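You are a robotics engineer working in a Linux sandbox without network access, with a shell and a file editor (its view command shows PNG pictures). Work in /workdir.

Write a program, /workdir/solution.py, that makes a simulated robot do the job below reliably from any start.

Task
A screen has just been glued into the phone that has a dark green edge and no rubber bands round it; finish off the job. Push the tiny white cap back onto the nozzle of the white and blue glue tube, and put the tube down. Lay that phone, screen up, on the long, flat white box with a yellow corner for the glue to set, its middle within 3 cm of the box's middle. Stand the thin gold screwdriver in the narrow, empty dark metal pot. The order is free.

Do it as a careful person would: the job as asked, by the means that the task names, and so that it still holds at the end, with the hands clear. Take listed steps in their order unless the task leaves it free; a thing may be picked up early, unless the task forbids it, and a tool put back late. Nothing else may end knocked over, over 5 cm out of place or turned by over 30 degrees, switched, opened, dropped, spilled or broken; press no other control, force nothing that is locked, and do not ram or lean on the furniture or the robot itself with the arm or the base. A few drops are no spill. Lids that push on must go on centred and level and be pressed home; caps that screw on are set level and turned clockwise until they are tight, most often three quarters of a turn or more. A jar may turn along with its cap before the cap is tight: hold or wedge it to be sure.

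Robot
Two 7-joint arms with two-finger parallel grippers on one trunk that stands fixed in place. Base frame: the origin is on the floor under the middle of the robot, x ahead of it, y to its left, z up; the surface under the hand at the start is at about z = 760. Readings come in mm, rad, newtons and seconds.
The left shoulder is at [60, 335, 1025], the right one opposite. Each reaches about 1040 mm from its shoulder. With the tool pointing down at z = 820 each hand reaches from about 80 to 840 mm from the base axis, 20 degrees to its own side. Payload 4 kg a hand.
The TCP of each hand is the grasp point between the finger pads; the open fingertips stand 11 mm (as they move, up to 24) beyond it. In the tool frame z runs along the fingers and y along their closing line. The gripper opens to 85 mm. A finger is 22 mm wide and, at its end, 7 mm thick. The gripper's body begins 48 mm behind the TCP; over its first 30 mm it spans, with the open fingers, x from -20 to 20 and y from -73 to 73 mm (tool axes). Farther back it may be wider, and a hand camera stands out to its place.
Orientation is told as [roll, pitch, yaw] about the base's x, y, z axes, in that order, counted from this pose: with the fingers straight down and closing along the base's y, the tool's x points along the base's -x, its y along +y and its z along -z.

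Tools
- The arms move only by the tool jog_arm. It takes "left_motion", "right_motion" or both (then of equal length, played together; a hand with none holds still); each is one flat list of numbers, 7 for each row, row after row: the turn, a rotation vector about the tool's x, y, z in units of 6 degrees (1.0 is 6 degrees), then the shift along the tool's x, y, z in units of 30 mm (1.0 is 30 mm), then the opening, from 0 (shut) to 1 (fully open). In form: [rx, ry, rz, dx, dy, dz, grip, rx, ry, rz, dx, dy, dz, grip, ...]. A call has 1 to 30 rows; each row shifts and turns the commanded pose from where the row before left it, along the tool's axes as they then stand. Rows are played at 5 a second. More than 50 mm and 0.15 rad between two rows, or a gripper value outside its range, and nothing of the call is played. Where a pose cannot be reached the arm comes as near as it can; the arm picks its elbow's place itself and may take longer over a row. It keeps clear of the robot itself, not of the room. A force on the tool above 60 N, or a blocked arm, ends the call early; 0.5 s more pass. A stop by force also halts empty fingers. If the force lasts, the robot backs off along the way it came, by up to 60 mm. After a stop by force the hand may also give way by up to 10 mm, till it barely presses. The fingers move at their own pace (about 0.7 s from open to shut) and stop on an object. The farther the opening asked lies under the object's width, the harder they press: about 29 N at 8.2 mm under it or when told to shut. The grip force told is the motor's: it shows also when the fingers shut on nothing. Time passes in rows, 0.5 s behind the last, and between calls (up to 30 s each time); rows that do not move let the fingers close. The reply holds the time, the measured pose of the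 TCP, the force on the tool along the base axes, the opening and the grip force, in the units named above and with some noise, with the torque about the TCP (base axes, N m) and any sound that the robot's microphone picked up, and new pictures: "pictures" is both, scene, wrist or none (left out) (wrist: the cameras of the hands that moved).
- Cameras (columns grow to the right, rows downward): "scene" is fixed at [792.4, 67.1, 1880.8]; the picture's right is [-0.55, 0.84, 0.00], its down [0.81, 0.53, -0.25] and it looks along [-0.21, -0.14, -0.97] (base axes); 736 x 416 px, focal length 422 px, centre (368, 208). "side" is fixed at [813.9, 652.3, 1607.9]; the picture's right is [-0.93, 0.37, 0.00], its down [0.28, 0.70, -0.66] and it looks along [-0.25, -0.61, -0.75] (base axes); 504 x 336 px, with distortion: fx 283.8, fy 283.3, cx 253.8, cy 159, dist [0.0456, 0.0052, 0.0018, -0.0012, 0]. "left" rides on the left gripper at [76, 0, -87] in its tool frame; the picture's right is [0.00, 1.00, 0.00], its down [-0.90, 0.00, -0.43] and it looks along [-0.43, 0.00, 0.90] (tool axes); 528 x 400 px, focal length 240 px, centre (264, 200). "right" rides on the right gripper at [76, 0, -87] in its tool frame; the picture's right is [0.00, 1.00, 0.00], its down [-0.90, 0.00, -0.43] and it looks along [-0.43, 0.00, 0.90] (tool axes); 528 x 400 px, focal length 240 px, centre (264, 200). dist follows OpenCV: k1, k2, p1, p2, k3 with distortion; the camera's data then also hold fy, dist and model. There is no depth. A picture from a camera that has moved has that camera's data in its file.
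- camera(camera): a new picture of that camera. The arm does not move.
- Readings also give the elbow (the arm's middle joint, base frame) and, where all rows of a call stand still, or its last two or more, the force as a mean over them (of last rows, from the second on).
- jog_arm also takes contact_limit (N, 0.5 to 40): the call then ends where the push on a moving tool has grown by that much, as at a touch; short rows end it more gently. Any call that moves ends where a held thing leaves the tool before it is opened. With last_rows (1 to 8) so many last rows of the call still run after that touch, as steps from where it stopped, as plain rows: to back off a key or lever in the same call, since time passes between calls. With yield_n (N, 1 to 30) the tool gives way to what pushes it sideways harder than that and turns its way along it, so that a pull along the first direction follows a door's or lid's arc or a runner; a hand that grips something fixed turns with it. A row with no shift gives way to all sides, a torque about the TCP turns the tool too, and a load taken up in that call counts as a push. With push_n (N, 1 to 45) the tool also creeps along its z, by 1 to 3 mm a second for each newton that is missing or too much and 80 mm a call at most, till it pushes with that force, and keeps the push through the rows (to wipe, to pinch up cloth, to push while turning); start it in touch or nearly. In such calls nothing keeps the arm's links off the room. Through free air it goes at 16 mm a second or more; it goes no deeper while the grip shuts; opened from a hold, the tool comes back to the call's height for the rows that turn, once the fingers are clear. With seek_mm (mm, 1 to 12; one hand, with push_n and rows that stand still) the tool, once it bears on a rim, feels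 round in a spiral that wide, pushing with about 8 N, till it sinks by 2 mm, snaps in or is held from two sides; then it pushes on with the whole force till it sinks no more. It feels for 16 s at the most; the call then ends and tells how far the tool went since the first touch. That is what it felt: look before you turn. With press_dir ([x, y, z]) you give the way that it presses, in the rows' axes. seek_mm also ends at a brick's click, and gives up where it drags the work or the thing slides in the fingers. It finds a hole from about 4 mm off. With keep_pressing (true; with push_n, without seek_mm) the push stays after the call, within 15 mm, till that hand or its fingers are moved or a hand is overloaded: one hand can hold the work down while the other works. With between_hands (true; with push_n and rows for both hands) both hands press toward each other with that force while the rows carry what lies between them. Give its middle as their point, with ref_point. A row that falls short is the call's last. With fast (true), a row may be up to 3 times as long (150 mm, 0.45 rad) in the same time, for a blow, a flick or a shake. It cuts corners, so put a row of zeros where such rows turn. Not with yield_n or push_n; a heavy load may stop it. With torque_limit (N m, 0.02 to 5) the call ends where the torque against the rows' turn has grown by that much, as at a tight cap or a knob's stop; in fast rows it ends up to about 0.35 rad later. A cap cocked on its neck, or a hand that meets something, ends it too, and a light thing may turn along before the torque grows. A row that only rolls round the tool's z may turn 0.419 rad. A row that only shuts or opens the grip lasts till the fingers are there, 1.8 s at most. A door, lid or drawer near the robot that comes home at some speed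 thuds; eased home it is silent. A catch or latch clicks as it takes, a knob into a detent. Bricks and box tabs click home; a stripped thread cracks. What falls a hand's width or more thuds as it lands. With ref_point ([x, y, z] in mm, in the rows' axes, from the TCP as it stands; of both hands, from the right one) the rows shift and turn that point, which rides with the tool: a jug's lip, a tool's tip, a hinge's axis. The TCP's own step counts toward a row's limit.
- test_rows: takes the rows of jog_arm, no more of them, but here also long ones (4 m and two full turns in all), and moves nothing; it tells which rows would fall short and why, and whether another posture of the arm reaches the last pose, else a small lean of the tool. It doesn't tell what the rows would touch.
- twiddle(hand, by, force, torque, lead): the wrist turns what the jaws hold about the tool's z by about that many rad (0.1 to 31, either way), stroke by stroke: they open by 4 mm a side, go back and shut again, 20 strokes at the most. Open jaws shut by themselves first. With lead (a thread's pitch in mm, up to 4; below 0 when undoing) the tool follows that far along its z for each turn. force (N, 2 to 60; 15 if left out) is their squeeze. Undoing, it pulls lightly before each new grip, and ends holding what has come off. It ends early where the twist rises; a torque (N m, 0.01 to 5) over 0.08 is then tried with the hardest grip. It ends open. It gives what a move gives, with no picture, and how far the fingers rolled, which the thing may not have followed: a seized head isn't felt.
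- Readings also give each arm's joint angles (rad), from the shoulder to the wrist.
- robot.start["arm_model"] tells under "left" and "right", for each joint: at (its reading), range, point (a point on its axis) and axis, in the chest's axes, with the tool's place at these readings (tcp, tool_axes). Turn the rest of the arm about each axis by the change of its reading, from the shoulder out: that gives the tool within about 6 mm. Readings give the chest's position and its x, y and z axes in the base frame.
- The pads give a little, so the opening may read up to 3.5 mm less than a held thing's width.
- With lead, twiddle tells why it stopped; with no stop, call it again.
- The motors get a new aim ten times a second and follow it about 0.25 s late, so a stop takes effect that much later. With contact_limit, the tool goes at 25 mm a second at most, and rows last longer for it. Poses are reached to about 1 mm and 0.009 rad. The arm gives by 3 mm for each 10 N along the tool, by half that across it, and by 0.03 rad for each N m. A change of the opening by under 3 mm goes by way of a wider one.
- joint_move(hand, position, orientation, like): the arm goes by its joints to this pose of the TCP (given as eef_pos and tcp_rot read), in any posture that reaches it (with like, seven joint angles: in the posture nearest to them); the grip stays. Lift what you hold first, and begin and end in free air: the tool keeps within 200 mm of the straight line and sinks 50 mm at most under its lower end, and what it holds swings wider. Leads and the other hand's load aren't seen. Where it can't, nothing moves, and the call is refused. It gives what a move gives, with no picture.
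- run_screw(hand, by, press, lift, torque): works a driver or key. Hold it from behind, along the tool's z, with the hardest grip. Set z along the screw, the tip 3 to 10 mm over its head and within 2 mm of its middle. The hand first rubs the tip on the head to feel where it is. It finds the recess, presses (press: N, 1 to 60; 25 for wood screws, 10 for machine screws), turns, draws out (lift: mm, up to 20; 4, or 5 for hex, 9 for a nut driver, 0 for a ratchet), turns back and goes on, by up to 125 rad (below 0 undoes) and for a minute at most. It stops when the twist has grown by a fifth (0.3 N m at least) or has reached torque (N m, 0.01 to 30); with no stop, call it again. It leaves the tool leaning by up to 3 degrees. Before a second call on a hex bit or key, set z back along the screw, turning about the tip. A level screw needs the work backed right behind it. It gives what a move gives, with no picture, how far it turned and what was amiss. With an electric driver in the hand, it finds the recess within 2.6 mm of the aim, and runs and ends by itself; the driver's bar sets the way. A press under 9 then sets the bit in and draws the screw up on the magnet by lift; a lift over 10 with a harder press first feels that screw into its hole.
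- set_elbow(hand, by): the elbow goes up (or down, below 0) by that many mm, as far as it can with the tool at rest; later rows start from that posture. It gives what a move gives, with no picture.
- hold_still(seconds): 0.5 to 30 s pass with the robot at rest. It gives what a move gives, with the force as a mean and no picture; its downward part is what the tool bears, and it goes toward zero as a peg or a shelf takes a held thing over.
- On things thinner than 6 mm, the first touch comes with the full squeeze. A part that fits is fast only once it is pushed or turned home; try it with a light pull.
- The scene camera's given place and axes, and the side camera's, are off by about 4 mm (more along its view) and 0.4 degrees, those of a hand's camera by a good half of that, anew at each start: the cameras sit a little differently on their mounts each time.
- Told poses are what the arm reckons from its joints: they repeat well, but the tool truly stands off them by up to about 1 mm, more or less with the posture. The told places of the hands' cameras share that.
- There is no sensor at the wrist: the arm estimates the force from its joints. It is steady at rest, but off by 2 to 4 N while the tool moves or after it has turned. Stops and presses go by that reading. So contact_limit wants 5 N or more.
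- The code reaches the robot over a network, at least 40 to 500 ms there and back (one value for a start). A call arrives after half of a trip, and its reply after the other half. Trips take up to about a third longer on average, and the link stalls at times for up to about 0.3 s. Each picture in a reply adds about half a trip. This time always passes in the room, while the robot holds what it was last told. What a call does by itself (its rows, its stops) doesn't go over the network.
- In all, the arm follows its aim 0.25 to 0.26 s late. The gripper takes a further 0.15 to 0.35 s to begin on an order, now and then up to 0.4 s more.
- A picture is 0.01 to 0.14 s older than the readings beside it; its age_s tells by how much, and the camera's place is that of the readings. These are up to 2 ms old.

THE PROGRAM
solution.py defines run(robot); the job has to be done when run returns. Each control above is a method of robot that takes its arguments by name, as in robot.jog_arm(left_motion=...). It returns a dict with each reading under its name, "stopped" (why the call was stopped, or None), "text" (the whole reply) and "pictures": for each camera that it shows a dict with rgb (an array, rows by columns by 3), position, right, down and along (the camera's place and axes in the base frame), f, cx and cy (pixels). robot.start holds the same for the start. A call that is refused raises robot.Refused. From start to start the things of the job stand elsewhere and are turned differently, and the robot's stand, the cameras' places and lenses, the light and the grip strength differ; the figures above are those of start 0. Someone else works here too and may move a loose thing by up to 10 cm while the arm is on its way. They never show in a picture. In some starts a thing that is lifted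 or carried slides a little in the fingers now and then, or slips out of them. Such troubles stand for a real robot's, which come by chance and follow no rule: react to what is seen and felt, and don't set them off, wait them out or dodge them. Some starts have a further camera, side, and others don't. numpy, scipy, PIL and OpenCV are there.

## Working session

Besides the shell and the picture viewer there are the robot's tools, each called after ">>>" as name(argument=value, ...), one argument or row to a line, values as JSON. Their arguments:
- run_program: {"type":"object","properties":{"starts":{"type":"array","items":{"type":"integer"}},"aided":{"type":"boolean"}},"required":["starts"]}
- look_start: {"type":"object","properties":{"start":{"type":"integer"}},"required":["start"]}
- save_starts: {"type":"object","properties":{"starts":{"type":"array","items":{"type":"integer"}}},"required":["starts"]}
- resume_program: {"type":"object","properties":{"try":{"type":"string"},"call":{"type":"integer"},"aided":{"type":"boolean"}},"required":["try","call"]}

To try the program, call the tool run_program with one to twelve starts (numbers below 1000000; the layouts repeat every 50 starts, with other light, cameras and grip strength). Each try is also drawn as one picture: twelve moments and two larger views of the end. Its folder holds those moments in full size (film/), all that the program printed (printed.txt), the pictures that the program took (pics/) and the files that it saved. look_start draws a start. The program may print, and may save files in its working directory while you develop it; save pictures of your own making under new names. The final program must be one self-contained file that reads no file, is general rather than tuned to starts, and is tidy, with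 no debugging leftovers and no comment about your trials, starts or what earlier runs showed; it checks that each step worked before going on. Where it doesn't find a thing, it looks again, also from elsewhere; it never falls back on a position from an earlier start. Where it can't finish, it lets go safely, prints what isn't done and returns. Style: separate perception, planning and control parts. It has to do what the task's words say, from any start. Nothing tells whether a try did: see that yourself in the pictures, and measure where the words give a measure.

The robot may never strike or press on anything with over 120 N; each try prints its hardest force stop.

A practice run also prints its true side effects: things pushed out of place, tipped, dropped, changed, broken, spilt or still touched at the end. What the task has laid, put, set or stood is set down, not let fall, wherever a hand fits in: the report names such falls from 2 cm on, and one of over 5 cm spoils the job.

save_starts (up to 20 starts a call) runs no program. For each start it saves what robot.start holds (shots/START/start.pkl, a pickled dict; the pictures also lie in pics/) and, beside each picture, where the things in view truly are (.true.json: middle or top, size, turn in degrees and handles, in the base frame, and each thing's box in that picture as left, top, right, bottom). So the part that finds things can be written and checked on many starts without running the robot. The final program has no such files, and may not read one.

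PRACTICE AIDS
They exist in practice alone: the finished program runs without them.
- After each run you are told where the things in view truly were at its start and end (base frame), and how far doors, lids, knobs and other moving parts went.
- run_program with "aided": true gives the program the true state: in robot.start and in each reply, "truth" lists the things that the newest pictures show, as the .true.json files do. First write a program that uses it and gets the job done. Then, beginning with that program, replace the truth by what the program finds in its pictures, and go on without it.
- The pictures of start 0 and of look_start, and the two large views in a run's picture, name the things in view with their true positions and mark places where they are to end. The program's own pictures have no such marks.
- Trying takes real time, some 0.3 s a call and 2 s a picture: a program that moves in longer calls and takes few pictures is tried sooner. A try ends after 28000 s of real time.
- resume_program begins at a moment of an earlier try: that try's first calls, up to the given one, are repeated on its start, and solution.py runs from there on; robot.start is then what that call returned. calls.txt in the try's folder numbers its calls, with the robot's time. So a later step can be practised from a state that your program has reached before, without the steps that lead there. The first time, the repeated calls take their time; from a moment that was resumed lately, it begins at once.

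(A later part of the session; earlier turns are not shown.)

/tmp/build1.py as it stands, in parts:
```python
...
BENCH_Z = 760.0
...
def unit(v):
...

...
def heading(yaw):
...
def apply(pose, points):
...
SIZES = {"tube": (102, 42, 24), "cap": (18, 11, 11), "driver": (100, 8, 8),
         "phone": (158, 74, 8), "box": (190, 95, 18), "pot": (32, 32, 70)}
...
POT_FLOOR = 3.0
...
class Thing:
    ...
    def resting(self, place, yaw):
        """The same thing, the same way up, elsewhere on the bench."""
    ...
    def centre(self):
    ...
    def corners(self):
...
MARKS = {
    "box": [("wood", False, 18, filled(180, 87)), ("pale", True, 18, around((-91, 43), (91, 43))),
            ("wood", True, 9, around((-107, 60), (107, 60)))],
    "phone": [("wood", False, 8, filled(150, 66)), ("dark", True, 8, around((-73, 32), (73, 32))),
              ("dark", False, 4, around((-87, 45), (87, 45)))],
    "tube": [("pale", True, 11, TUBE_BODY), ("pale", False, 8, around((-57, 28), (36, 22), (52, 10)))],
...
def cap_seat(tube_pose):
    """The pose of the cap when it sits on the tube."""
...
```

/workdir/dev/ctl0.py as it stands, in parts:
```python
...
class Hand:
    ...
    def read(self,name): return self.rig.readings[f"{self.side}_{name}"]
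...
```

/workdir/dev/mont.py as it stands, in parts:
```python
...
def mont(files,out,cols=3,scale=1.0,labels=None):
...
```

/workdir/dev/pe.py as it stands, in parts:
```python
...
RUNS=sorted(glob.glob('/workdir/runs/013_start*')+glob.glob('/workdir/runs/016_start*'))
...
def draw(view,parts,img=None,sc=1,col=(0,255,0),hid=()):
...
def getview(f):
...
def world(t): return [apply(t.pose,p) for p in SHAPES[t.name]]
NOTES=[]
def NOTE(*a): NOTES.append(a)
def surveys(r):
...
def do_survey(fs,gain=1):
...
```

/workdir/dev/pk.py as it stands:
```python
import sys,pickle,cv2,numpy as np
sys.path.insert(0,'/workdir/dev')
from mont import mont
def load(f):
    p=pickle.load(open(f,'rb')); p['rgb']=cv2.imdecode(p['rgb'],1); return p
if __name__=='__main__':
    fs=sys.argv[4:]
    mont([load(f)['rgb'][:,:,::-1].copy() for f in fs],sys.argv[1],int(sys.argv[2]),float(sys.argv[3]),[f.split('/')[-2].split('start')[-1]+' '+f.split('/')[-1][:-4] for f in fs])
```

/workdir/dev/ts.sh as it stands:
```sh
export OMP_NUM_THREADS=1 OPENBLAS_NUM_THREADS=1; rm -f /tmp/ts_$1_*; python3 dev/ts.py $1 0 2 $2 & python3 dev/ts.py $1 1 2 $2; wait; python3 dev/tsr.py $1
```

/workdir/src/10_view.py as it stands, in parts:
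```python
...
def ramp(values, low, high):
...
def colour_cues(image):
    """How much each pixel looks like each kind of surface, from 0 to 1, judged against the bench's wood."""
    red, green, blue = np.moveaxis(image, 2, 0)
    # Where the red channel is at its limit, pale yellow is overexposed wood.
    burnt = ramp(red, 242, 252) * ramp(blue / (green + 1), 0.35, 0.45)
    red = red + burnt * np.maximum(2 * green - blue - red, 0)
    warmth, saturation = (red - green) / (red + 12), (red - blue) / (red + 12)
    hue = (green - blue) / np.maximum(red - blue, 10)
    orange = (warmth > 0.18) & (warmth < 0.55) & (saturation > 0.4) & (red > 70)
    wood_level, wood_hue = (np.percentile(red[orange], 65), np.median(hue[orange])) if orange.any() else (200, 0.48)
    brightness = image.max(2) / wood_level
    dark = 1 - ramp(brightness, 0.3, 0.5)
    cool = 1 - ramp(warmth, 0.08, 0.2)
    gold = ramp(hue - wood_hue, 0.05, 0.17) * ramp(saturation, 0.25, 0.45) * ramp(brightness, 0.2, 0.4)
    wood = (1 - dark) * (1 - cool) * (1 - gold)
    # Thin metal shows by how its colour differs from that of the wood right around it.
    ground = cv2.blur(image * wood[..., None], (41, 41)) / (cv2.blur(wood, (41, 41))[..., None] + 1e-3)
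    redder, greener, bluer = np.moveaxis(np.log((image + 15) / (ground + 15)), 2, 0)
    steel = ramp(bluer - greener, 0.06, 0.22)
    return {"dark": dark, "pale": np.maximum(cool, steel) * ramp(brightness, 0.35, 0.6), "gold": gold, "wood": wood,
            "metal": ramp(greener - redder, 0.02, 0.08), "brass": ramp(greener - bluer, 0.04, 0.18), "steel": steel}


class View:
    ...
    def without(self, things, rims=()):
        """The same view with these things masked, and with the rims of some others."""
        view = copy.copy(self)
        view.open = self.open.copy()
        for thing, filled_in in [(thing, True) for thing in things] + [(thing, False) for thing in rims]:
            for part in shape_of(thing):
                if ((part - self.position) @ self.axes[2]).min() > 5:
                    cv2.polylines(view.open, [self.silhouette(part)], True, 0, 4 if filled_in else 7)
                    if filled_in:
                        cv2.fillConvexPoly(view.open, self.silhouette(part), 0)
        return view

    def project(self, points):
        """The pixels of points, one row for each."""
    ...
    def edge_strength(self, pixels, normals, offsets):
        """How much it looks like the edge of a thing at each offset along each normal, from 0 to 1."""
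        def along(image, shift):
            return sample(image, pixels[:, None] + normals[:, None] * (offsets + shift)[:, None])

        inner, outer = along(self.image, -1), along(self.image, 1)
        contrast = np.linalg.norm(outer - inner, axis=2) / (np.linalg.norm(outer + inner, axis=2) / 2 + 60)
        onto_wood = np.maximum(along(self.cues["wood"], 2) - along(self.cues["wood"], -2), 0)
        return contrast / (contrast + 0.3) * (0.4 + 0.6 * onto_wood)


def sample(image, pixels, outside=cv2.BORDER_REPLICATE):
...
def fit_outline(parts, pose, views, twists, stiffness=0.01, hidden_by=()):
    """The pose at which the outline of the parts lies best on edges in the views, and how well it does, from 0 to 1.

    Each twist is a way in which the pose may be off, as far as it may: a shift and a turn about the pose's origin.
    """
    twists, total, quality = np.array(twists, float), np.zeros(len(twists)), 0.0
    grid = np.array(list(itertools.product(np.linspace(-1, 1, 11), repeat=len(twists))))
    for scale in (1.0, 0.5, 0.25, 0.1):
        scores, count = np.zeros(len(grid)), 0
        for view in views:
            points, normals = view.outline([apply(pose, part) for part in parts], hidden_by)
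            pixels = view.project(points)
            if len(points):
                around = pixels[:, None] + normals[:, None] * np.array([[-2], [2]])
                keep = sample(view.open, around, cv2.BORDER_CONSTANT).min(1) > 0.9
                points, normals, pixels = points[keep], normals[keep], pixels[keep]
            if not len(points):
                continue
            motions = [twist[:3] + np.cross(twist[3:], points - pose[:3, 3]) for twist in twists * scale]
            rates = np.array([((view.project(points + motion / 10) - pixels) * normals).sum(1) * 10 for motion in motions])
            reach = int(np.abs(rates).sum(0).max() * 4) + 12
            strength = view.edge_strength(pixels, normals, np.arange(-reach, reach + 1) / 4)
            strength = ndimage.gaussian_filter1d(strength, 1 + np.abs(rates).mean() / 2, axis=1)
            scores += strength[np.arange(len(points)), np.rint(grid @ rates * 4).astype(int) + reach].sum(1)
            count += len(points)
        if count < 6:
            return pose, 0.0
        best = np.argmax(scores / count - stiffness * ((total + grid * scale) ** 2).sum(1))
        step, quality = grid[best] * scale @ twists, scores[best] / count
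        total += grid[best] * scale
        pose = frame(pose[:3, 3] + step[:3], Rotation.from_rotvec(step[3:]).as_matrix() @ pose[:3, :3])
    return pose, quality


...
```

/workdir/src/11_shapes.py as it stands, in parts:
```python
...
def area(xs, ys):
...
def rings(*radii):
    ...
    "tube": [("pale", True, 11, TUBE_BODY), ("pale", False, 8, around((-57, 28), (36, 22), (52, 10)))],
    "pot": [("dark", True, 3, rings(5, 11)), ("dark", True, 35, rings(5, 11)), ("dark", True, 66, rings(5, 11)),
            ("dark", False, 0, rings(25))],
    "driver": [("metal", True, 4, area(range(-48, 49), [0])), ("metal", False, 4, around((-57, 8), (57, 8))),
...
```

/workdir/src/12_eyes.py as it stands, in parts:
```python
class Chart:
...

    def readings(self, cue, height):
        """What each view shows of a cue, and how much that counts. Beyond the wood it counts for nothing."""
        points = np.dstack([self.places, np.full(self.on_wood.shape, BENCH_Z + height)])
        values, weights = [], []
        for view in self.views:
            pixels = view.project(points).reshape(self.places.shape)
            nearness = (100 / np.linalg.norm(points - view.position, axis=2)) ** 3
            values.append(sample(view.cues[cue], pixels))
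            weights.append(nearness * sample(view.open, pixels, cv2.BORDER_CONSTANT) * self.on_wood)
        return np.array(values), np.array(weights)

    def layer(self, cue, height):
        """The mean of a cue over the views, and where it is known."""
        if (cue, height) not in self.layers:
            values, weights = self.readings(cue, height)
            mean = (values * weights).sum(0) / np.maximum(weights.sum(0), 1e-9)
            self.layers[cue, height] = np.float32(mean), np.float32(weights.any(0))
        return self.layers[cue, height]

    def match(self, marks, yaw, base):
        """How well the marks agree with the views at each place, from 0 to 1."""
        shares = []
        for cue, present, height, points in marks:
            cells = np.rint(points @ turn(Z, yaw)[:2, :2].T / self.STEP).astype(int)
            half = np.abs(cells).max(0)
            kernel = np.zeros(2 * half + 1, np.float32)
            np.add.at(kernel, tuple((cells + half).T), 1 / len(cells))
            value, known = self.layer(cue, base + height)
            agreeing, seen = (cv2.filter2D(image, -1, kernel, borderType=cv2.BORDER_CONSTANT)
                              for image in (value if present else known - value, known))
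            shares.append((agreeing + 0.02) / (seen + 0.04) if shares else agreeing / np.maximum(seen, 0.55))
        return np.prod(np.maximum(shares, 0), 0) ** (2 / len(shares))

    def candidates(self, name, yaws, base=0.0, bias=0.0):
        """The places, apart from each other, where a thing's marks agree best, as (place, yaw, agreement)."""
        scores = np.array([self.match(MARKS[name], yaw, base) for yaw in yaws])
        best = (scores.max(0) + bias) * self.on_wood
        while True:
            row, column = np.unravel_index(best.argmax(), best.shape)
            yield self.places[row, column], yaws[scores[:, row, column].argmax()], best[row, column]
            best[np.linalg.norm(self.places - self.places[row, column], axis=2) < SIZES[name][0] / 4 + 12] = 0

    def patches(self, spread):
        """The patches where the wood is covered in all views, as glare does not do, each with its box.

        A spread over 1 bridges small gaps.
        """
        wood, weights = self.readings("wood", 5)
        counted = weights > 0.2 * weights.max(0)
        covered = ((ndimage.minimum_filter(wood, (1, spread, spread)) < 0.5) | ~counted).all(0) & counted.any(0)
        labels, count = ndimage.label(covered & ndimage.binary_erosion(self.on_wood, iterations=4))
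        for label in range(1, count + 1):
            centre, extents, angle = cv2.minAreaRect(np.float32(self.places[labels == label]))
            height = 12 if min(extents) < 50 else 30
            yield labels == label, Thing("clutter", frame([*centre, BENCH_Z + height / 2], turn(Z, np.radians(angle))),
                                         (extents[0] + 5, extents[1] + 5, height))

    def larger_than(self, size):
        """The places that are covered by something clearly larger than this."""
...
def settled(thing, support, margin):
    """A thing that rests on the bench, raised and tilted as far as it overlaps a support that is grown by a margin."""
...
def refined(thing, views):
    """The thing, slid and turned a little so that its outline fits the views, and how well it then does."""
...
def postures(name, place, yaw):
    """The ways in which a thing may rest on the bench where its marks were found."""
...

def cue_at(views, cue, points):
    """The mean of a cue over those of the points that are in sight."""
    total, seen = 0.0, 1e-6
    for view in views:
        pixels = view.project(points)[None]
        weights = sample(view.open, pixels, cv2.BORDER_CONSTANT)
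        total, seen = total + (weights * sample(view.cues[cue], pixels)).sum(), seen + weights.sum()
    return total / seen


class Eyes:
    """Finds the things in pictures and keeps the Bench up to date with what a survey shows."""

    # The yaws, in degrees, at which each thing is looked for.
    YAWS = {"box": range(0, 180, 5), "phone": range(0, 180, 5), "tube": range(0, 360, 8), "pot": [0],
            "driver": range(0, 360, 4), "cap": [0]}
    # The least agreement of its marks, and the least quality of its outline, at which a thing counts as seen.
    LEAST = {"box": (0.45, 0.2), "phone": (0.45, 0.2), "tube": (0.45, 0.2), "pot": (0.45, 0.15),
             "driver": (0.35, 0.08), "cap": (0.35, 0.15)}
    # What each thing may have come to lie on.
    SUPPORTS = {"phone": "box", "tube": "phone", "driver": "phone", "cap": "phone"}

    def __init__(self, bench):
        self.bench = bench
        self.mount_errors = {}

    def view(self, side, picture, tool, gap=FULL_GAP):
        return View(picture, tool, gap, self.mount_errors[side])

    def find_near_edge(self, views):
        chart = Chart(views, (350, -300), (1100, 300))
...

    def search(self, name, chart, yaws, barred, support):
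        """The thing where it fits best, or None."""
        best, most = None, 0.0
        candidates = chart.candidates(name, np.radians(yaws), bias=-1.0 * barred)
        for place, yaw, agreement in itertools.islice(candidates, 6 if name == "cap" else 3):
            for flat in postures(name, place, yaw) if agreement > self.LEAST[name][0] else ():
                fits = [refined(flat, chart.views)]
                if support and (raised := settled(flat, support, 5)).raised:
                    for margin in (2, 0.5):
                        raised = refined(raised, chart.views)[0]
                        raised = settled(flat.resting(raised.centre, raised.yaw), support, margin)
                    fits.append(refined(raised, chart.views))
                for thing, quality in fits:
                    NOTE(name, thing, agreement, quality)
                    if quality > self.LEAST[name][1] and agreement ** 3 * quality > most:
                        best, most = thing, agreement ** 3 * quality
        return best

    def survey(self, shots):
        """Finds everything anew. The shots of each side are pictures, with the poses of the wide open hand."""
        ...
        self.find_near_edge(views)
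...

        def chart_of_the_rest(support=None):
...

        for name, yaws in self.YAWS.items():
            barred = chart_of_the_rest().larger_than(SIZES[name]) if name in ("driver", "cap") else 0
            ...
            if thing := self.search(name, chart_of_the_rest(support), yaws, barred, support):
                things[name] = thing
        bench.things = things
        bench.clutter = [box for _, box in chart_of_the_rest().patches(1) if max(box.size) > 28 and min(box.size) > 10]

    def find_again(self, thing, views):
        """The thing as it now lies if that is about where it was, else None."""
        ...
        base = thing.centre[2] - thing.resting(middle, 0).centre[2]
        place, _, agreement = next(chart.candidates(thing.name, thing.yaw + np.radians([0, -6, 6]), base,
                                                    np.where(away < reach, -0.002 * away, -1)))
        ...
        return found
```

View /tmp/a.png

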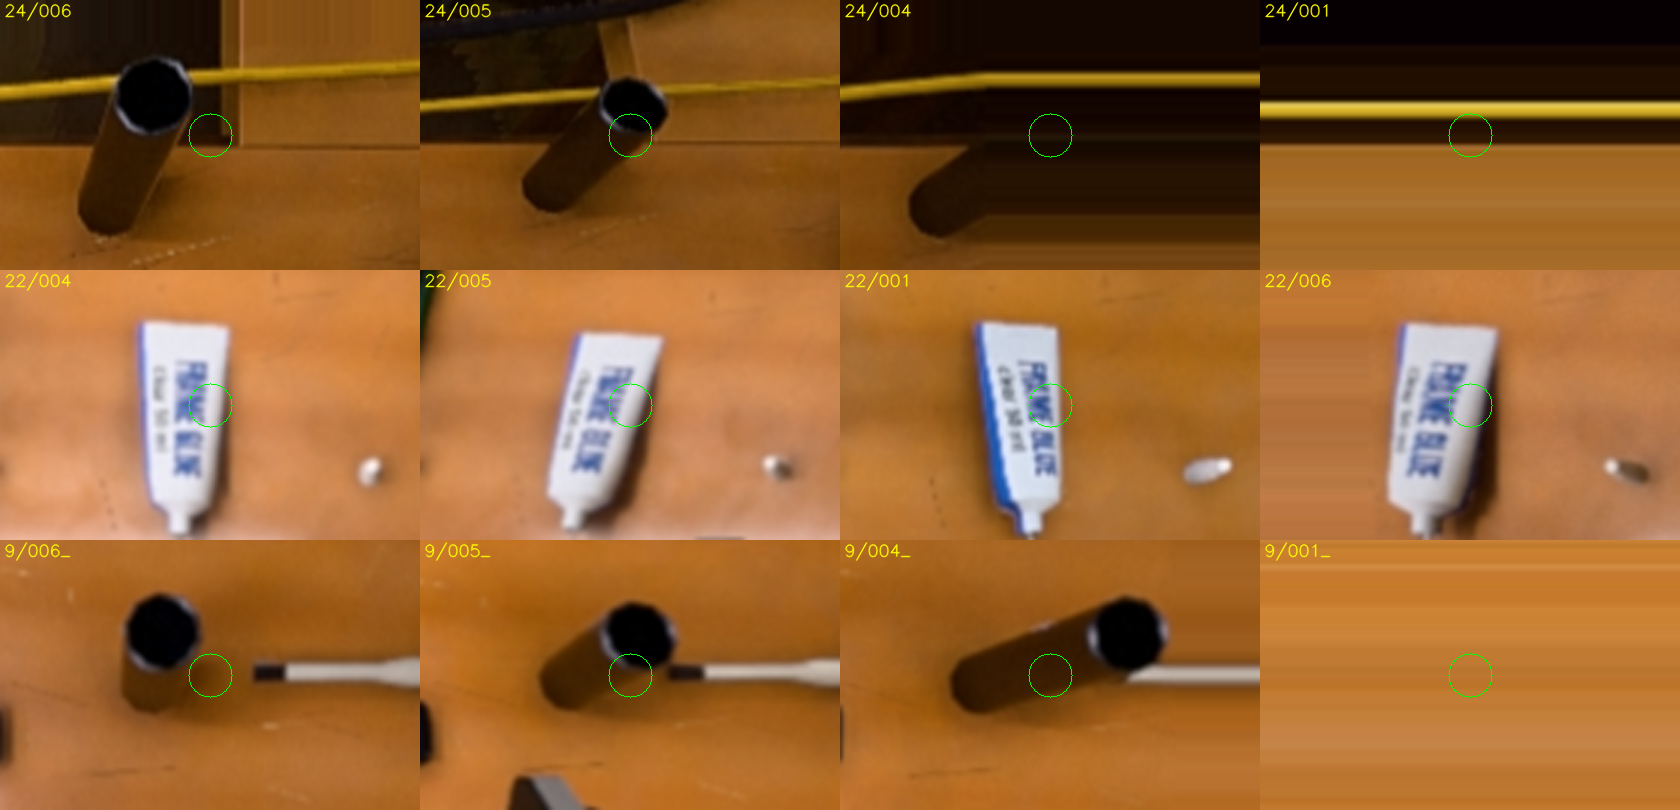

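```bash
cd /workdir; python3 - <<'E'
f='src/12_eyes.py'; s=open(f).read()
a=s.index('    def readings('); b=s.index('    def match(')
s=s[:a]+'''    def readings(self, cue, height):
        """What each view shows of a cue, and how much that counts: 1 for the nearest, 0 beyond the wood."""
        points = np.dstack([self.places, np.full(self.on_wood.shape, BENCH_Z + height)])
        values, nearness, seen = [], [], []
        for view in self.views:
            pixels = view.project(points).reshape(self.places.shape)
            values.append(sample(view.cues[cue], pixels))
            nearness.append(np.linalg.norm(points - view.position, axis=2) ** -3)
            seen.append(sample(view.open, pixels, cv2.BORDER_CONSTANT) * self.on_wood)
        return np.array(values), nearness / np.max(nearness, 0) * seen

    def layer(self, cue, height):
        """The mean of a cue over the views, weighted by how well it is known, and that weight."""
        if (cue, height) not in self.layers:
            values, weights = self.readings(cue, height)
            total = np.maximum(weights.sum(0), 0.9)
            self.layers[cue, height] = np.float32([(values * weights).sum(0), weights.sum(0)] / total)
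        return self.layers[cue, height]

'''+s[b:]
s=s.replace("def search(self, name, chart, yaws, barred, support):","def search(self, name, chart, support):")
s=s.replace("np.radians(yaws), bias=-1.0 * barred)","np.radians(self.YAWS[name]))")
a=s.index('        for name, yaws in self.YAWS.items():'); b=s.index('                things[name] = thing\n')
s=s[:a]+'''        for name in self.YAWS:
            support = things.get(self.SUPPORTS.get(name))
            chart = chart_of_the_rest(support)
            if name in ("driver", "cap"):
                chart.on_wood &= ~chart_of_the_rest().larger_than(SIZES[name])
            if thing := self.search(name, chart, support):
'''+s[b:]
s=s.replace("counted = weights > 0.2 * weights.max(0)","counted = weights > 0.2")
s=s.replace("else agreeing / np.maximum(seen, 0.55))","else agreeing / np.maximum(seen, least_seen))").replace("def match(self, marks, yaw, base):","def match(self, name, yaw, base):").replace("        shares = []\n        for cue, present, height, points in marks:","        shares, least_seen = [], 0.9 if name == \"cap\" else 0.55\n        for cue, present, height, points in MARKS[name]:").replace("self.match(MARKS[name], yaw, base)","self.match(name, yaw, base)").replace("How well the marks agree","How well a thing's marks agree")
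open(f,'w').write(s)
f='src/10_view.py'; s=open(f).read()
s=s.replace("scores, count = np.zeros(len(grid)), 0\n","scores, count = np.zeros(len(grid)), 10\n").replace("        if count < 6:\n            return pose, 0.0\n",""); open(f,'w').write(s)
E
sh dev/ts.sh first; sh dev/ts.sh all
```

```text
24 surveys; time 9.9 edge [-4, -2, 0, 4, 6, 8, 12]
tube 24 err [ 0.9  0.4  0.  -0.5] [1.2 1.  0.  0.3] true min/med [0.86 0.37] [0.9  0.42] false [(0.67, 0.19, '17/000', [762, -656, 768]), (0.69, 0.2, '18/000', [758, -655, 768])]
cap 24 err [0.2 0.4 0.  0. ] [0.8 0.9 0.  0. ] true min/med [0.88 0.25] [0.92 0.33] false [(0.89, 0.2, '19/000', [813, -672, 765]), (0.8, 0.28, '24/000', [843, -534, 765])]
driver 24 err [0.6 0.1 0.  0.1] [1.  2.  0.  0.9] true min/med [0.61 0.17] [0.71 0.22] false [(0.57, 0.21, '8/000_', [716, -673, 764]), (0.6, 0.27, '16/000', [790, -672, 764])]
phone 24 err [ 0.2  0.1  0.  -0. ] [1.  1.  0.  0.1] true min/med [0.75 0.34] [0.95 0.46] false [(0.68, 0.27, '2/000_', [884, 122, 764]), (0.72, 0.3, '23/000', [891, 72, 764])]
box 23 err [0.9 0.1 0.  0.1] [1.2 0.7 0.  0.3] true min/med [0.82 0.28] [0.94 0.38] false [(0.76, 0.21, '2/000_', [864, 452, 769]), (0.76, 0.23, '10/000', [767, 307, 769])]
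    BAD 1 13/000 [4. 3. 0.] 0 up00
pot 24 err [ 0.6 -0.5  0.   0. ] [1.3 1.  0.  0. ] true min/med [0.67 0.25] [0.81 0.34] false [(0.56, 0.21, '21/000', [720, -379, 795]), (0.58, 0.21, '6/000_', [618, -376, 795])]
Counter({'watch': 24, 'brush': 22, 'parts': 20})
68 surveys; time 9.5 edge [-4, -2, 0, 2, 4, 6, 8, 10]
tube 68 err [ 0.2 -0.3  0.  -0.3] [0.9 1.2 0.  0.7] true min/med [0.86 0.33] [0.89 0.4 ] false [(0.82, 0.24, '17/028', [755, -655, 768]), (0.8, 0.29, '18/028', [754, -653, 768])]
cap 21 err [-0.2 -0.2 -0.3  0. ] [0.7 0.7 0.1 0. ] true min/med [0.86 0.31] [0.95 0.42] false [(0.89, 0.22, '14/052', [642, -158, 765]), (0.71, 0.35, '6/032_', [652, -669, 765])]
    BAD 79 11/028 unstowed; 14/027 false [ 700. -670.  765.]; 14/027 unstowed; 14/043 false [ 644. -158.  765.]; 14/043 unstowed; 14/061 false [ 700. -669.  765.]; 14/061 unstowed; 14/079 false [ 700. -669.  765.]; 14/079 unstowed; 14/101 false [ 696. -668.  765.]
driver 17 err [ 0.8 -0.5  0.  -0.2] [1.3 2.3 0.  1. ] true min/med [0.61 0.2 ] [0.73 0.22] false [(0.74, 0.15, '24/024', [570, -612, 764]), (0.59, 0.25, '13/027', [766, -674, 764])]
    BAD 97 11/028 false [ 568. -645.  764.]; 11/028 unstowed; 14/043 [-3. -4.  0.] 2 up00; 14/101 false [ 684. -150.  764.]; 14/101 unstowed; 15/022 false [ 620. -613.  764.]; 15/022 unstowed; 21/024 false [ 841. -115.  764.]; 21/024 unstowed; 23/073 false [ 838. -513.  764.]
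phone 59 err [ 0.1 -0.1  0.  -0. ] [1.3 0.9 0.1 0.8] true min/med [0.63 0.17] [0.85 0.37] false [(0.72, 0.27, '23/011', [891, 72, 764]), (0.72, 0.29, '23/034', [891, 72, 764])]
    BAD 9 23/097 missed [710. 456. 782.]; 23/149 missed [710. 456. 782.]; 10/042 [6. 1. 0.] 1 up00; 18/028 [6. 1. 0.] 0 up00; 23/104 missed [710. 456. 782.]; 27/082 missed [812. 423. 782.]; 16/026 [  1.  -1. -10.] -0 up00; 17/028 missed [656. 321. 782.]; 20/030 missed [625. 367. 782.]
box 68 err [0.9 0.1 0.  0.1] [1.  0.8 0.  0.4] true min/med [0.62 0.27] [0.93 0.38] false [(0.69, 0.24, '8/011_', [538, 449, 769]), (0.75, 0.24, '10/014', [767, 308, 769])]
pot 66 err [ 0.2 -0.8  0.   0. ] [1.2 1.  0.  0. ] true min/med [0.53 0.23] [0.77 0.34] false [(0.65, 0.31, '12/028', [620, -377, 795]), (0.66, 0.31, '6/025_', [619, -376, 795])]
    BAD 2 27/011 [ -8. -13.   0.] 0 up00; 10/014 [ 81. -32.   0.] 0 up00
23/047 [635 283] [87 13]; 23/047 [697 103] [13 44]; 23/097 [637 282] [85 13]; 23/149 [635 282] [85 13]; 14/036 [584 283] [83 11]; 14/070 [585 283] [87 13]; 14/108 [585 285] [83 13]; 27/034 [636 285] [83 15]; 27/082 [636 285] [83 15]; 10/014 [ 537 -342] [37 17]; 6/043_ [534 265] [39 11]; 6/043_ [534 307] [39 11]; Counter({'watch': 67, 'brush': 51, 'parts': 51, None: 12})
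```

```bash
cd /workdir; cat > /tmp/v7.py <<'E'
exec(open('/workdir/dev/pe.py').read())
ims=[];L=[]
for a in sys.argv[1:]:
    s,n,ks=a.split('/'); r=[r for r in RUNS if r.endswith(f'start{s}')][0]
    fs=[x for x in surveys(r) if os.path.basename(x[0]).startswith(n)][0]; NOTES.clear(); eyes,ps=do_survey(fs); b=eyes.bench
    for nm in ('phone','pot'): print(a,nm,[(t.centre.round().astype(int).tolist(),round(float(g),2),round(float(q),2)) for x,t,g,q in NOTES if x==nm])
    for k in ks:
        v=getview(fs[int(k)]); img=draw(v,[np.zeros((4,3))+v.position+v.axes[2]*50+np.random.rand(4,3)*.01],sc=1)
        for t in b.things.values():
            if ((t.corners()-v.position)@v.axes[2]).min()>5: img=draw(v,world(t),img,sc=1,col=(0,255,0))
        for c in b.clutter: img=draw(v,[c.corners()],img,1,(255,0,0))
        img[cv2.morphologyEx(np.uint8(v.open),cv2.MORPH_GRADIENT,np.ones((2,2)))>0]=(0,0,255)
        ims.append(img[:330]); L.append(v.name[:6])
mont(ims,'/tmp/a.png',3,1.2,L)
E
python3 /tmp/v7.py 10/014/456 23/097/123 17/028/123
```

```text
10/014/456 phone [([778, 117, 764], 0.95, 0.35), ([779, 176, 764], 0.51, 0.19), ([778, 168, 764], 0.51, 0.19), ([778, 66, 764], 0.51, 0.17)]
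10/014/456 pot [([526, -342, 795], 0.9, 0.14), ([620, -374, 795], 0.65, 0.29)]
23/097/123 phone [([628, 454, 764], 0.77, 0.14), ([641, 438, 782], 0.77, 0.14), ([715, 465, 764], 0.76, 0.19), ([716, 457, 782], 0.76, 0.17), ([648, 496, 764], 0.58, 0.09), ([649, 485, 782], 0.58, 0.11)]
23/097/123 pot [([701, -403, 795], 0.76, 0.42), ([625, -242, 795], 0.58, 0.06), ([624, -323, 795], 0.57, 0.07)]
17/028/123 phone [([657, 326, 764], 0.65, 0.12), ([655, 321, 782], 0.65, 0.19), ([591, 268, 764], 0.52, 0.08), ([588, 260, 782], 0.52, 0.1), ([588, 321, 764], 0.49, 0.08), ([597, 324, 782], 0.49, 0.11)]
17/028/123 pot [([730, -223, 795], 0.69, 0.38), ([668, -333, 795], 0.62, 0.22)]
```

View /tmp/a.png

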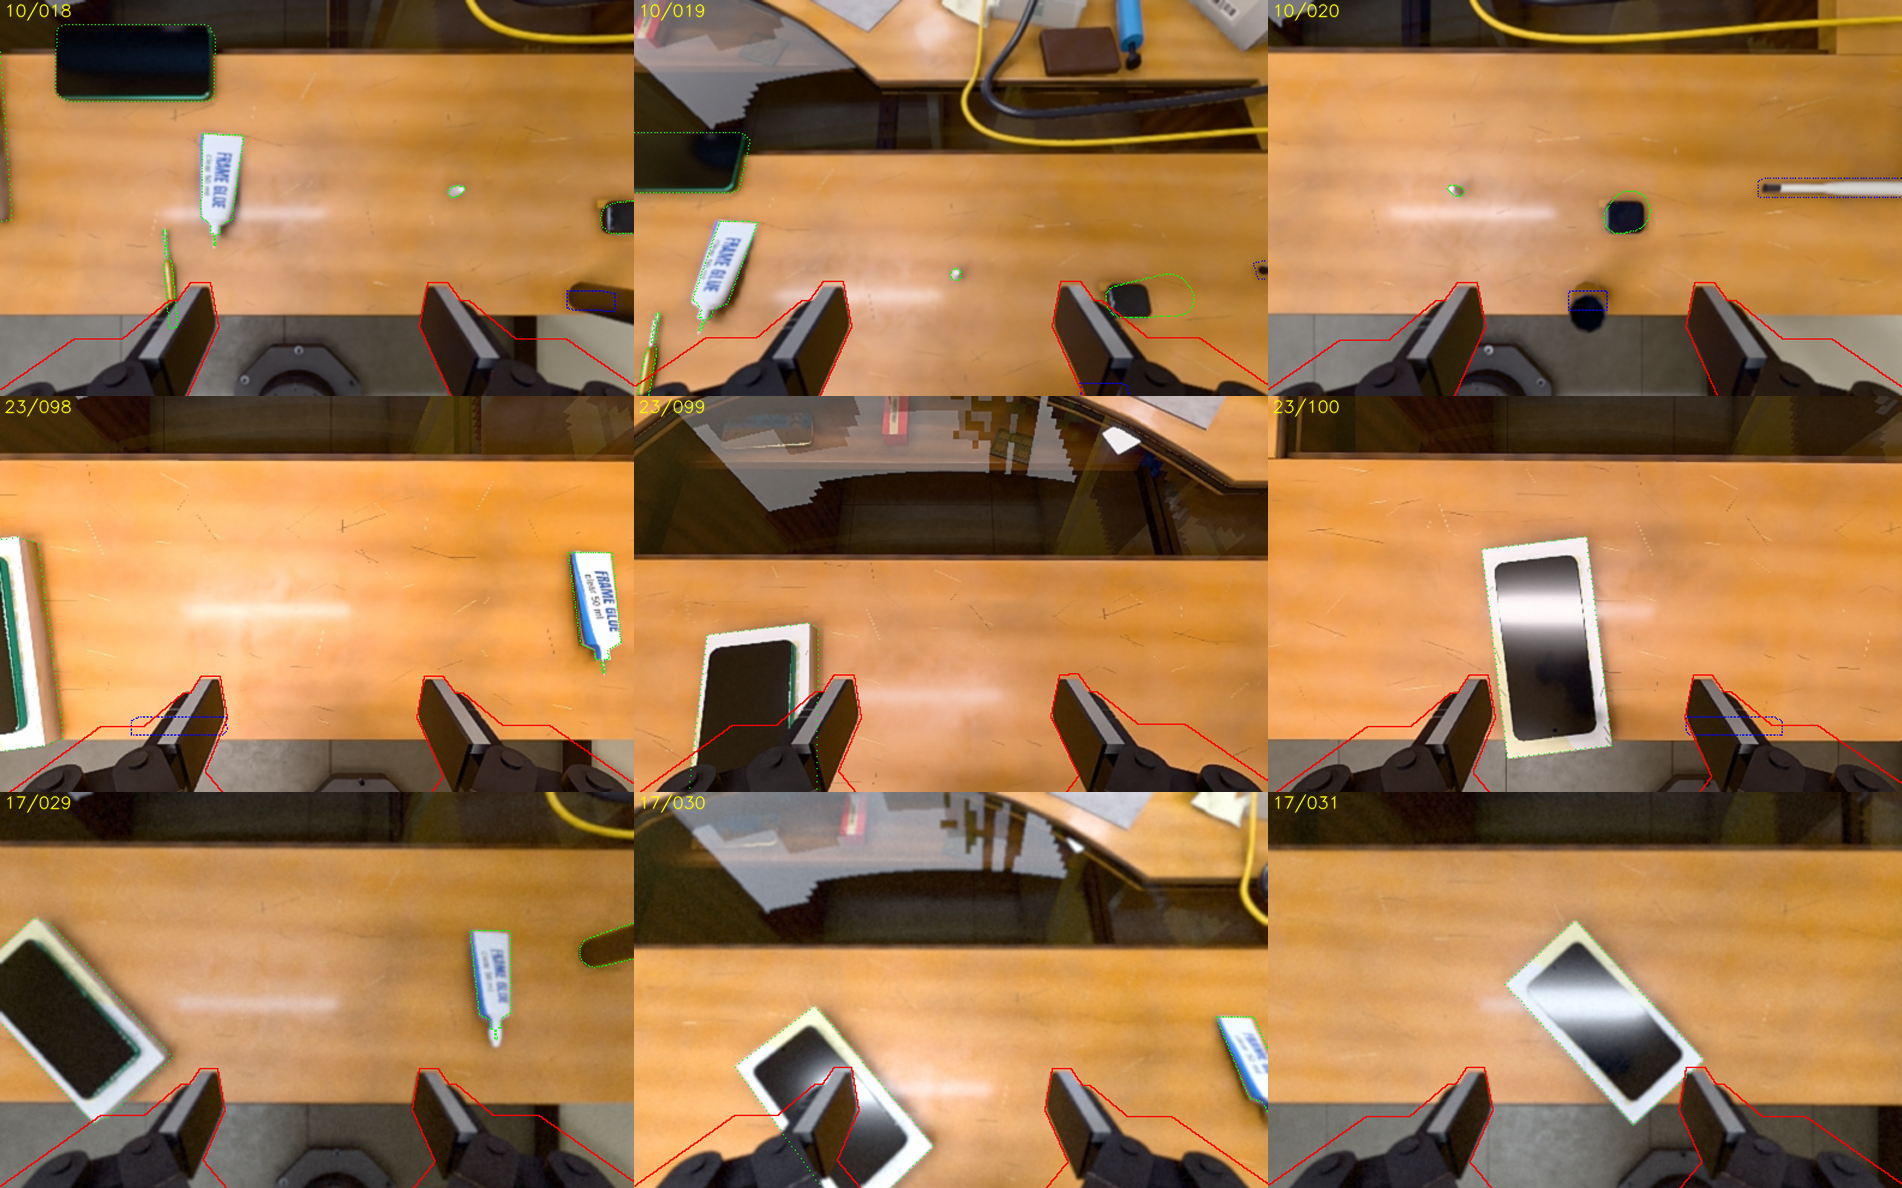

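```bash
cd /workdir; python3 - <<'E'
f='src/10_view.py'; s=open(f).read()
s=s.replace('''        onto_wood = np.maximum(along(self.cues["wood"], 2) - along(self.cues["wood"], -2), 0)
        return contrast / (contrast + 0.3) * (0.4 + 0.6 * onto_wood)
''','''        wood, dark = (along(self.cues[cue], 2) - along(self.cues[cue], -2) for cue in ("wood", "dark"))
        return contrast / (contrast + 0.3) * (0.4 + 0.6 * np.maximum(wood, -dark).clip(0))
''').replace("4 if filled_in else 7","4 if filled_in else 5")
s=s.replace('''    return {"dark": dark, "pale": np.maximum(cool, steel) * ramp(brightness, 0.35, 0.6), "gold": gold, "wood": wood,
''','''    return {"dark": dark, "dim": 1 - ramp(brightness, 0.42, 0.62), "wood": wood, "gold": gold,
            "pale": np.maximum(cool, steel) * ramp(brightness, 0.35, 0.6),
''')
open(f,'w').write(s)
f='src/11_shapes.py'; s=open(f).read()
s=s.replace('''[("dark", True, 3, rings(5, 11)), ("dark", True, 35, rings(5, 11)), ("dark", True, 66, rings(5, 11)),
            ("dark", False, 0, rings(25))]''','''[("dim", True, 3, rings(5, 11)), ("dim", True, 35, rings(5, 11)), ("wood", False, 70, rings(7, 13)),
            ("dark", False, 0, rings(25))]''')
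open(f,'w').write(s)
f='src/12_eyes.py'; s=open(f).read()
a=s.index('def cue_at('); b=s.index('class Eyes')
s=s[:a]+'''def cue_at(views, cue, points):
    """The mean of a cue over those of the points that are in sight, in which nearer views count for more."""
    total, seen = 0.0, 1e-12
    for view in views:
        pixels = view.project(points)[None]
        weights = sample(view.open, pixels, cv2.BORDER_CONSTANT) / np.linalg.norm(points - view.position, axis=1) ** 3
        total, seen = total + (weights * sample(view.cues[cue], pixels)).sum(), seen + weights.sum()
    return total / seen


def cap_is_on(tube, views):
    """Whether the nozzle ends in something pale that is wider than its needle."""
    def pale(aside):
        return cue_at(views, "pale", apply(tube.pose, np.insert(area(range(55, 63), (-aside, aside)), 2, 0, 1)))

    NOTE("on", tube, pale(2.8), pale(11))
    return pale(2.8) - pale(11) > 0.45


def driver_is_in(pot, views):
    """Whether a gold handle leans out of the pot in some direction."""
    foot = pot.centre - Z * pot.size[2] / 2
    handles = [foot + Z * POT_FLOOR + np.outer(range(72, 98), unit(Z + heading(yaw) * slope)) - heading(yaw) * back
               for yaw in np.radians(range(0, 360, 15)) for slope, back in ((0.05, 0), (0.15, 0), (0.25, 6), (0.33, 12))]
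    NOTE("in", pot, max(cue_at(views, "gold", handle) for handle in handles), 0)
    return max(cue_at(views, "gold", handle) for handle in handles) > 0.35


'''+s[b:]
a=s.index('    def search('); b=s.index('    def survey(')
s=s[:a]+'''    def search(self, name, chart, support):
        """The thing where it fits best, or None. The place where it was last seen has the benefit of a doubt."""
        best, most, before = None, 0.0, self.bench.things.get(name)
        bases = [0, support.size[2]] if support and name == "phone" else [0]
        aside = -1.0 * (np.abs(chart.places[..., 1]) > self.SIDE_LIMIT)
        candidates = chart.candidates(name, np.radians(self.YAWS[name]), bases, aside)
        for place, yaw, agreement in itertools.islice(candidates, 6 if name == "cap" else 3):
            for flat in postures(name, place, yaw) if agreement > self.LEAST[name][0] else ():
                fits = [refined(flat, chart.views)]
                if support and (raised := settled(flat, support, 5)).raised:
                    for margin in (2, 0.5):
                        raised = refined(raised, chart.views)[0]
                        raised = settled(flat.resting(raised.centre, raised.yaw), support, margin)
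                    fits.append(refined(raised, chart.views))
                for thing, quality in fits:
                    NOTE(name, thing, agreement, quality)
                    familiar = before and np.linalg.norm(place - before.centre[:2]) < 12
                    score = agreement ** 3 * quality * (1.5 if familiar else 1)
                    if quality > self.LEAST[name][1] and score > most:
                        best, most = thing, score
        return best

'''+s[b:]
s=s.replace('''    def candidates(self, name, yaws, base=0.0, bias=0.0):''','''    def candidates(self, name, yaws, bases, bias):''')
s=s.replace("np.array([self.match(name, yaw, base) for yaw in yaws])","np.max([[self.match(name, yaw, base) for yaw in yaws] for base in bases], 0)")
s=s.replace("np.radians([0, -6, 6]), base,","np.radians([0, -6, 6]), [base],")
s=s.replace('''"driver": "phone", "cap": "phone"}
''','''"driver": "phone", "cap": "phone"}
    SIDE_LIMIT = 600.0
''')
s=s.replace('''        for name in self.YAWS:
''','''        for name in self.YAWS:
            if name == "cap" and "tube" in things and cap_is_on(things["tube"], views):
                bench.capped = True
                continue
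            if name == "driver" and "pot" in things and driver_is_in(things["pot"], views):
                bench.potted = True
                continue
''')
s=s.replace('''        bench.things = things
''','''        bench.things = things
        bench.capped &= "cap" not in things
        bench.potted &= "driver" not in things
''')
open(f,'w').write(s)
f='dev/tsr.py'; s=open(f).read()
s+='''
for key,n in(('on','cap'),('in','driver')):
    A={True:[],False:[]}
    for r in R:
        t=r['truth'][n][:3,3]; gone=np.linalg.norm(t-cap_seat(r['truth']['tube'])[:3,3])<8 if n=='cap' else t[2]>800
        A[bool(gone)]+=[(round(float(g-q),2),r['name']) for a,p,g,q in r['notes'] if a==key]
    print(key,'yes',sorted(A[True])[:4],'no',sorted(A[False])[-4:])
'''
open(f,'w').write(s)
E
sh dev/ts.sh first; sh dev/ts.sh all
```

```text
24 surveys; time 10.8 edge [-4, -2, 0, 4, 6, 8, 12]
tube 24 err [ 0.9  0.4  0.  -0.5] [1.2 1.  0.  0.3] true min/med [0.86 0.37] [0.9  0.42] false [(0.62, 0.18, '4/000_', [740, -108, 768]), (0.61, 0.19, '5/000_', [741, -108, 768])]
cap 24 err [0.2 0.4 0.  0. ] [0.8 0.9 0.  0. ] true min/med [0.88 0.25] [0.92 0.33] false [(0.8, 0.28, '24/000', [843, -533, 765]), (0.71, 0.38, '20/000', [795, -264, 765])]
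driver 21 err [0.6 0.1 0.  0.1] [1.  2.  0.  0.9] true min/med [0.61 0.17] [0.7  0.22] false [(0.54, 0.14, '22/000', [567, -598, 764]), (0.41, 0.3, '34/000', [892, -412, 764])]
    BAD 5 15/000 STOWED; 15/000 missed [674.  -9. 764.]; 19/000 [ 1. -3.  0.] -6 up00; 24/000 STOWED; 24/000 missed [669. -13. 764.]
phone 24 err [ 0.2  0.1  0.  -0.1] [1.  1.  0.  0.2] true min/med [0.75 0.35] [0.95 0.46] false [(0.68, 0.27, '2/000_', [884, 122, 764]), (0.72, 0.31, '23/000', [891, 72, 764])]
box 23 err [0.9 0.1 0.  0.1] [1.2 0.7 0.  0.3] true min/med [0.82 0.28] [0.94 0.38] false [(0.76, 0.22, '2/000_', [861, 451, 769]), (0.76, 0.23, '10/000', [767, 307, 769])]
    BAD 1 13/000 [4. 3. 0.] 0 up00
pot 24 err [ 0.6 -0.5  0.   0. ] [1.3 1.1 0.  0. ] true min/med [0.76 0.26] [0.88 0.35] false [(0.52, 0.21, '21/000', [720, -378, 795]), (0.52, 0.21, '12/000', [620, -377, 795])]
Counter({'watch': 24, 'brush': 22, 'parts': 20})
on yes [] no [(0.36, '15/000'), (0.38, '22/000'), (0.4, '16/000'), (0.41, '27/000')]
in yes [] no [(0.15, '20/000'), (0.21, '22/000'), (0.38, '15/000'), (0.47, '24/000')]
68 surveys; time 9.2 edge [-4, -2, 0, 2, 4, 6, 8, 10]
tube 68 err [ 0.2 -0.3  0.  -0.3] [0.9 1.2 0.  0.8] true min/med [0.86 0.33] [0.89 0.4 ] false [(0.64, 0.17, '23/082', [764, 118, 768]), (0.65, 0.21, '23/034', [687, -13, 768])]
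cap 21 err [-0.3 -0.1 -0.3  0. ] [0.7 0.7 0.1 0. ] true min/med [0.86 0.31] [0.95 0.42] false [(0.61, 0.32, '23/097', [617, -504, 765]), (0.78, 0.19, '8/055_', [791, 1, 765])]
    BAD 6 23/129 false [ 890. -534.  765.]; 23/129 unstowed; 23/149 false [ 623. -314.  765.]; 23/149 unstowed; 23/104 missed [ 765. -467.  765.]; 23/140 unstowed
driver 17 err [ 0.8 -0.5  0.  -0.2] [1.3 2.3 0.  1. ] true min/med [0.61 0.2 ] [0.73 0.22] false [(0.56, 0.18, '5/024_', [569, -589, 764]), (0.65, 0.15, '27/011', [620, -594, 764])]
    BAD 48 14/043 [-3. -4.  0.] 2 up00; 21/024 false [ 836. -115.  770.]; 21/024 unstowed; 34/026 false [ 890. -446.  764.]; 34/026 unstowed; 4/026_ false [ 839. -458.  764.]; 4/026_ unstowed; 5/035_ false [ 699. -104.  764.]; 5/035_ unstowed; 8/066_ false [656. -60. 764.]
phone 63 err [0.1 0.1 0.  0. ] [1.3 1.  0.1 0.9] true min/med [0.67 0.31] [0.91 0.47] false [(0.72, 0.3, '23/034', [891, 72, 764]), (0.75, 0.32, '2/035_', [861, 453, 782])]
    BAD 5 10/042 [ 5. -1.  0.] -1 up00; 19/039 [  5.  -7. -18.] -0 up00; 15/033 [  9. -15. -18.] -0 up00; 7/028_ [5. 1. 0.] -0 up00; 16/026 [  1.  -1. -10.] -0 up00
box 68 err [0.9 0.1 0.  0.1] [1.  0.8 0.  0.4] true min/med [0.62 0.27] [0.93 0.38] false [(0.64, 0.28, '2/035_', [855, 449, 769]), (0.75, 0.24, '10/014', [767, 308, 769])]
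pot 67 err [ 0.2 -0.8  0.   0. ] [1.2 1.  0.  0. ] true min/med [0.7  0.23] [0.83 0.35] false [(0.64, 0.31, '12/028', [620, -377, 795]), (0.65, 0.31, '14/052', [668, -376, 795])]
    BAD 1 10/014 [ 81. -32.   0.] 0 up00
23/047 [635 283] [87 13]; 23/047 [697 103] [13 44]; 23/097 [637 282] [85 13]; 23/149 [635 282] [85 13]; 14/036 [584 283] [83 11]; 14/070 [585 283] [87 13]; 14/108 [585 285] [83 13]; 27/034 [636 285] [83 15]; 27/082 [636 285] [83 15]; 10/014 [ 537 -342] [37 17]; 6/043_ [534 265] [39 11]; 6/043_ [534 307] [39 11]; Counter({'watch': 67, 'parts': 53, 'brush': 51, None: 12})
on yes [(0.62, '21/035'), (0.75, '10/042'), (0.75, '14/043'), (0.76, '12/039')] no [(0.29, '10/014'), (0.3, '27/034'), (0.31, '27/049'), (0.37, '8/011_')]
in yes [(0.09, '8/075_'), (0.17, '34/026'), (0.18, '21/035'), (0.18, '34/037')] no [(0.01, '23/034'), (0.03, '8/011_'), (0.05, '23/047'), (0.08, '8/029_')]
```

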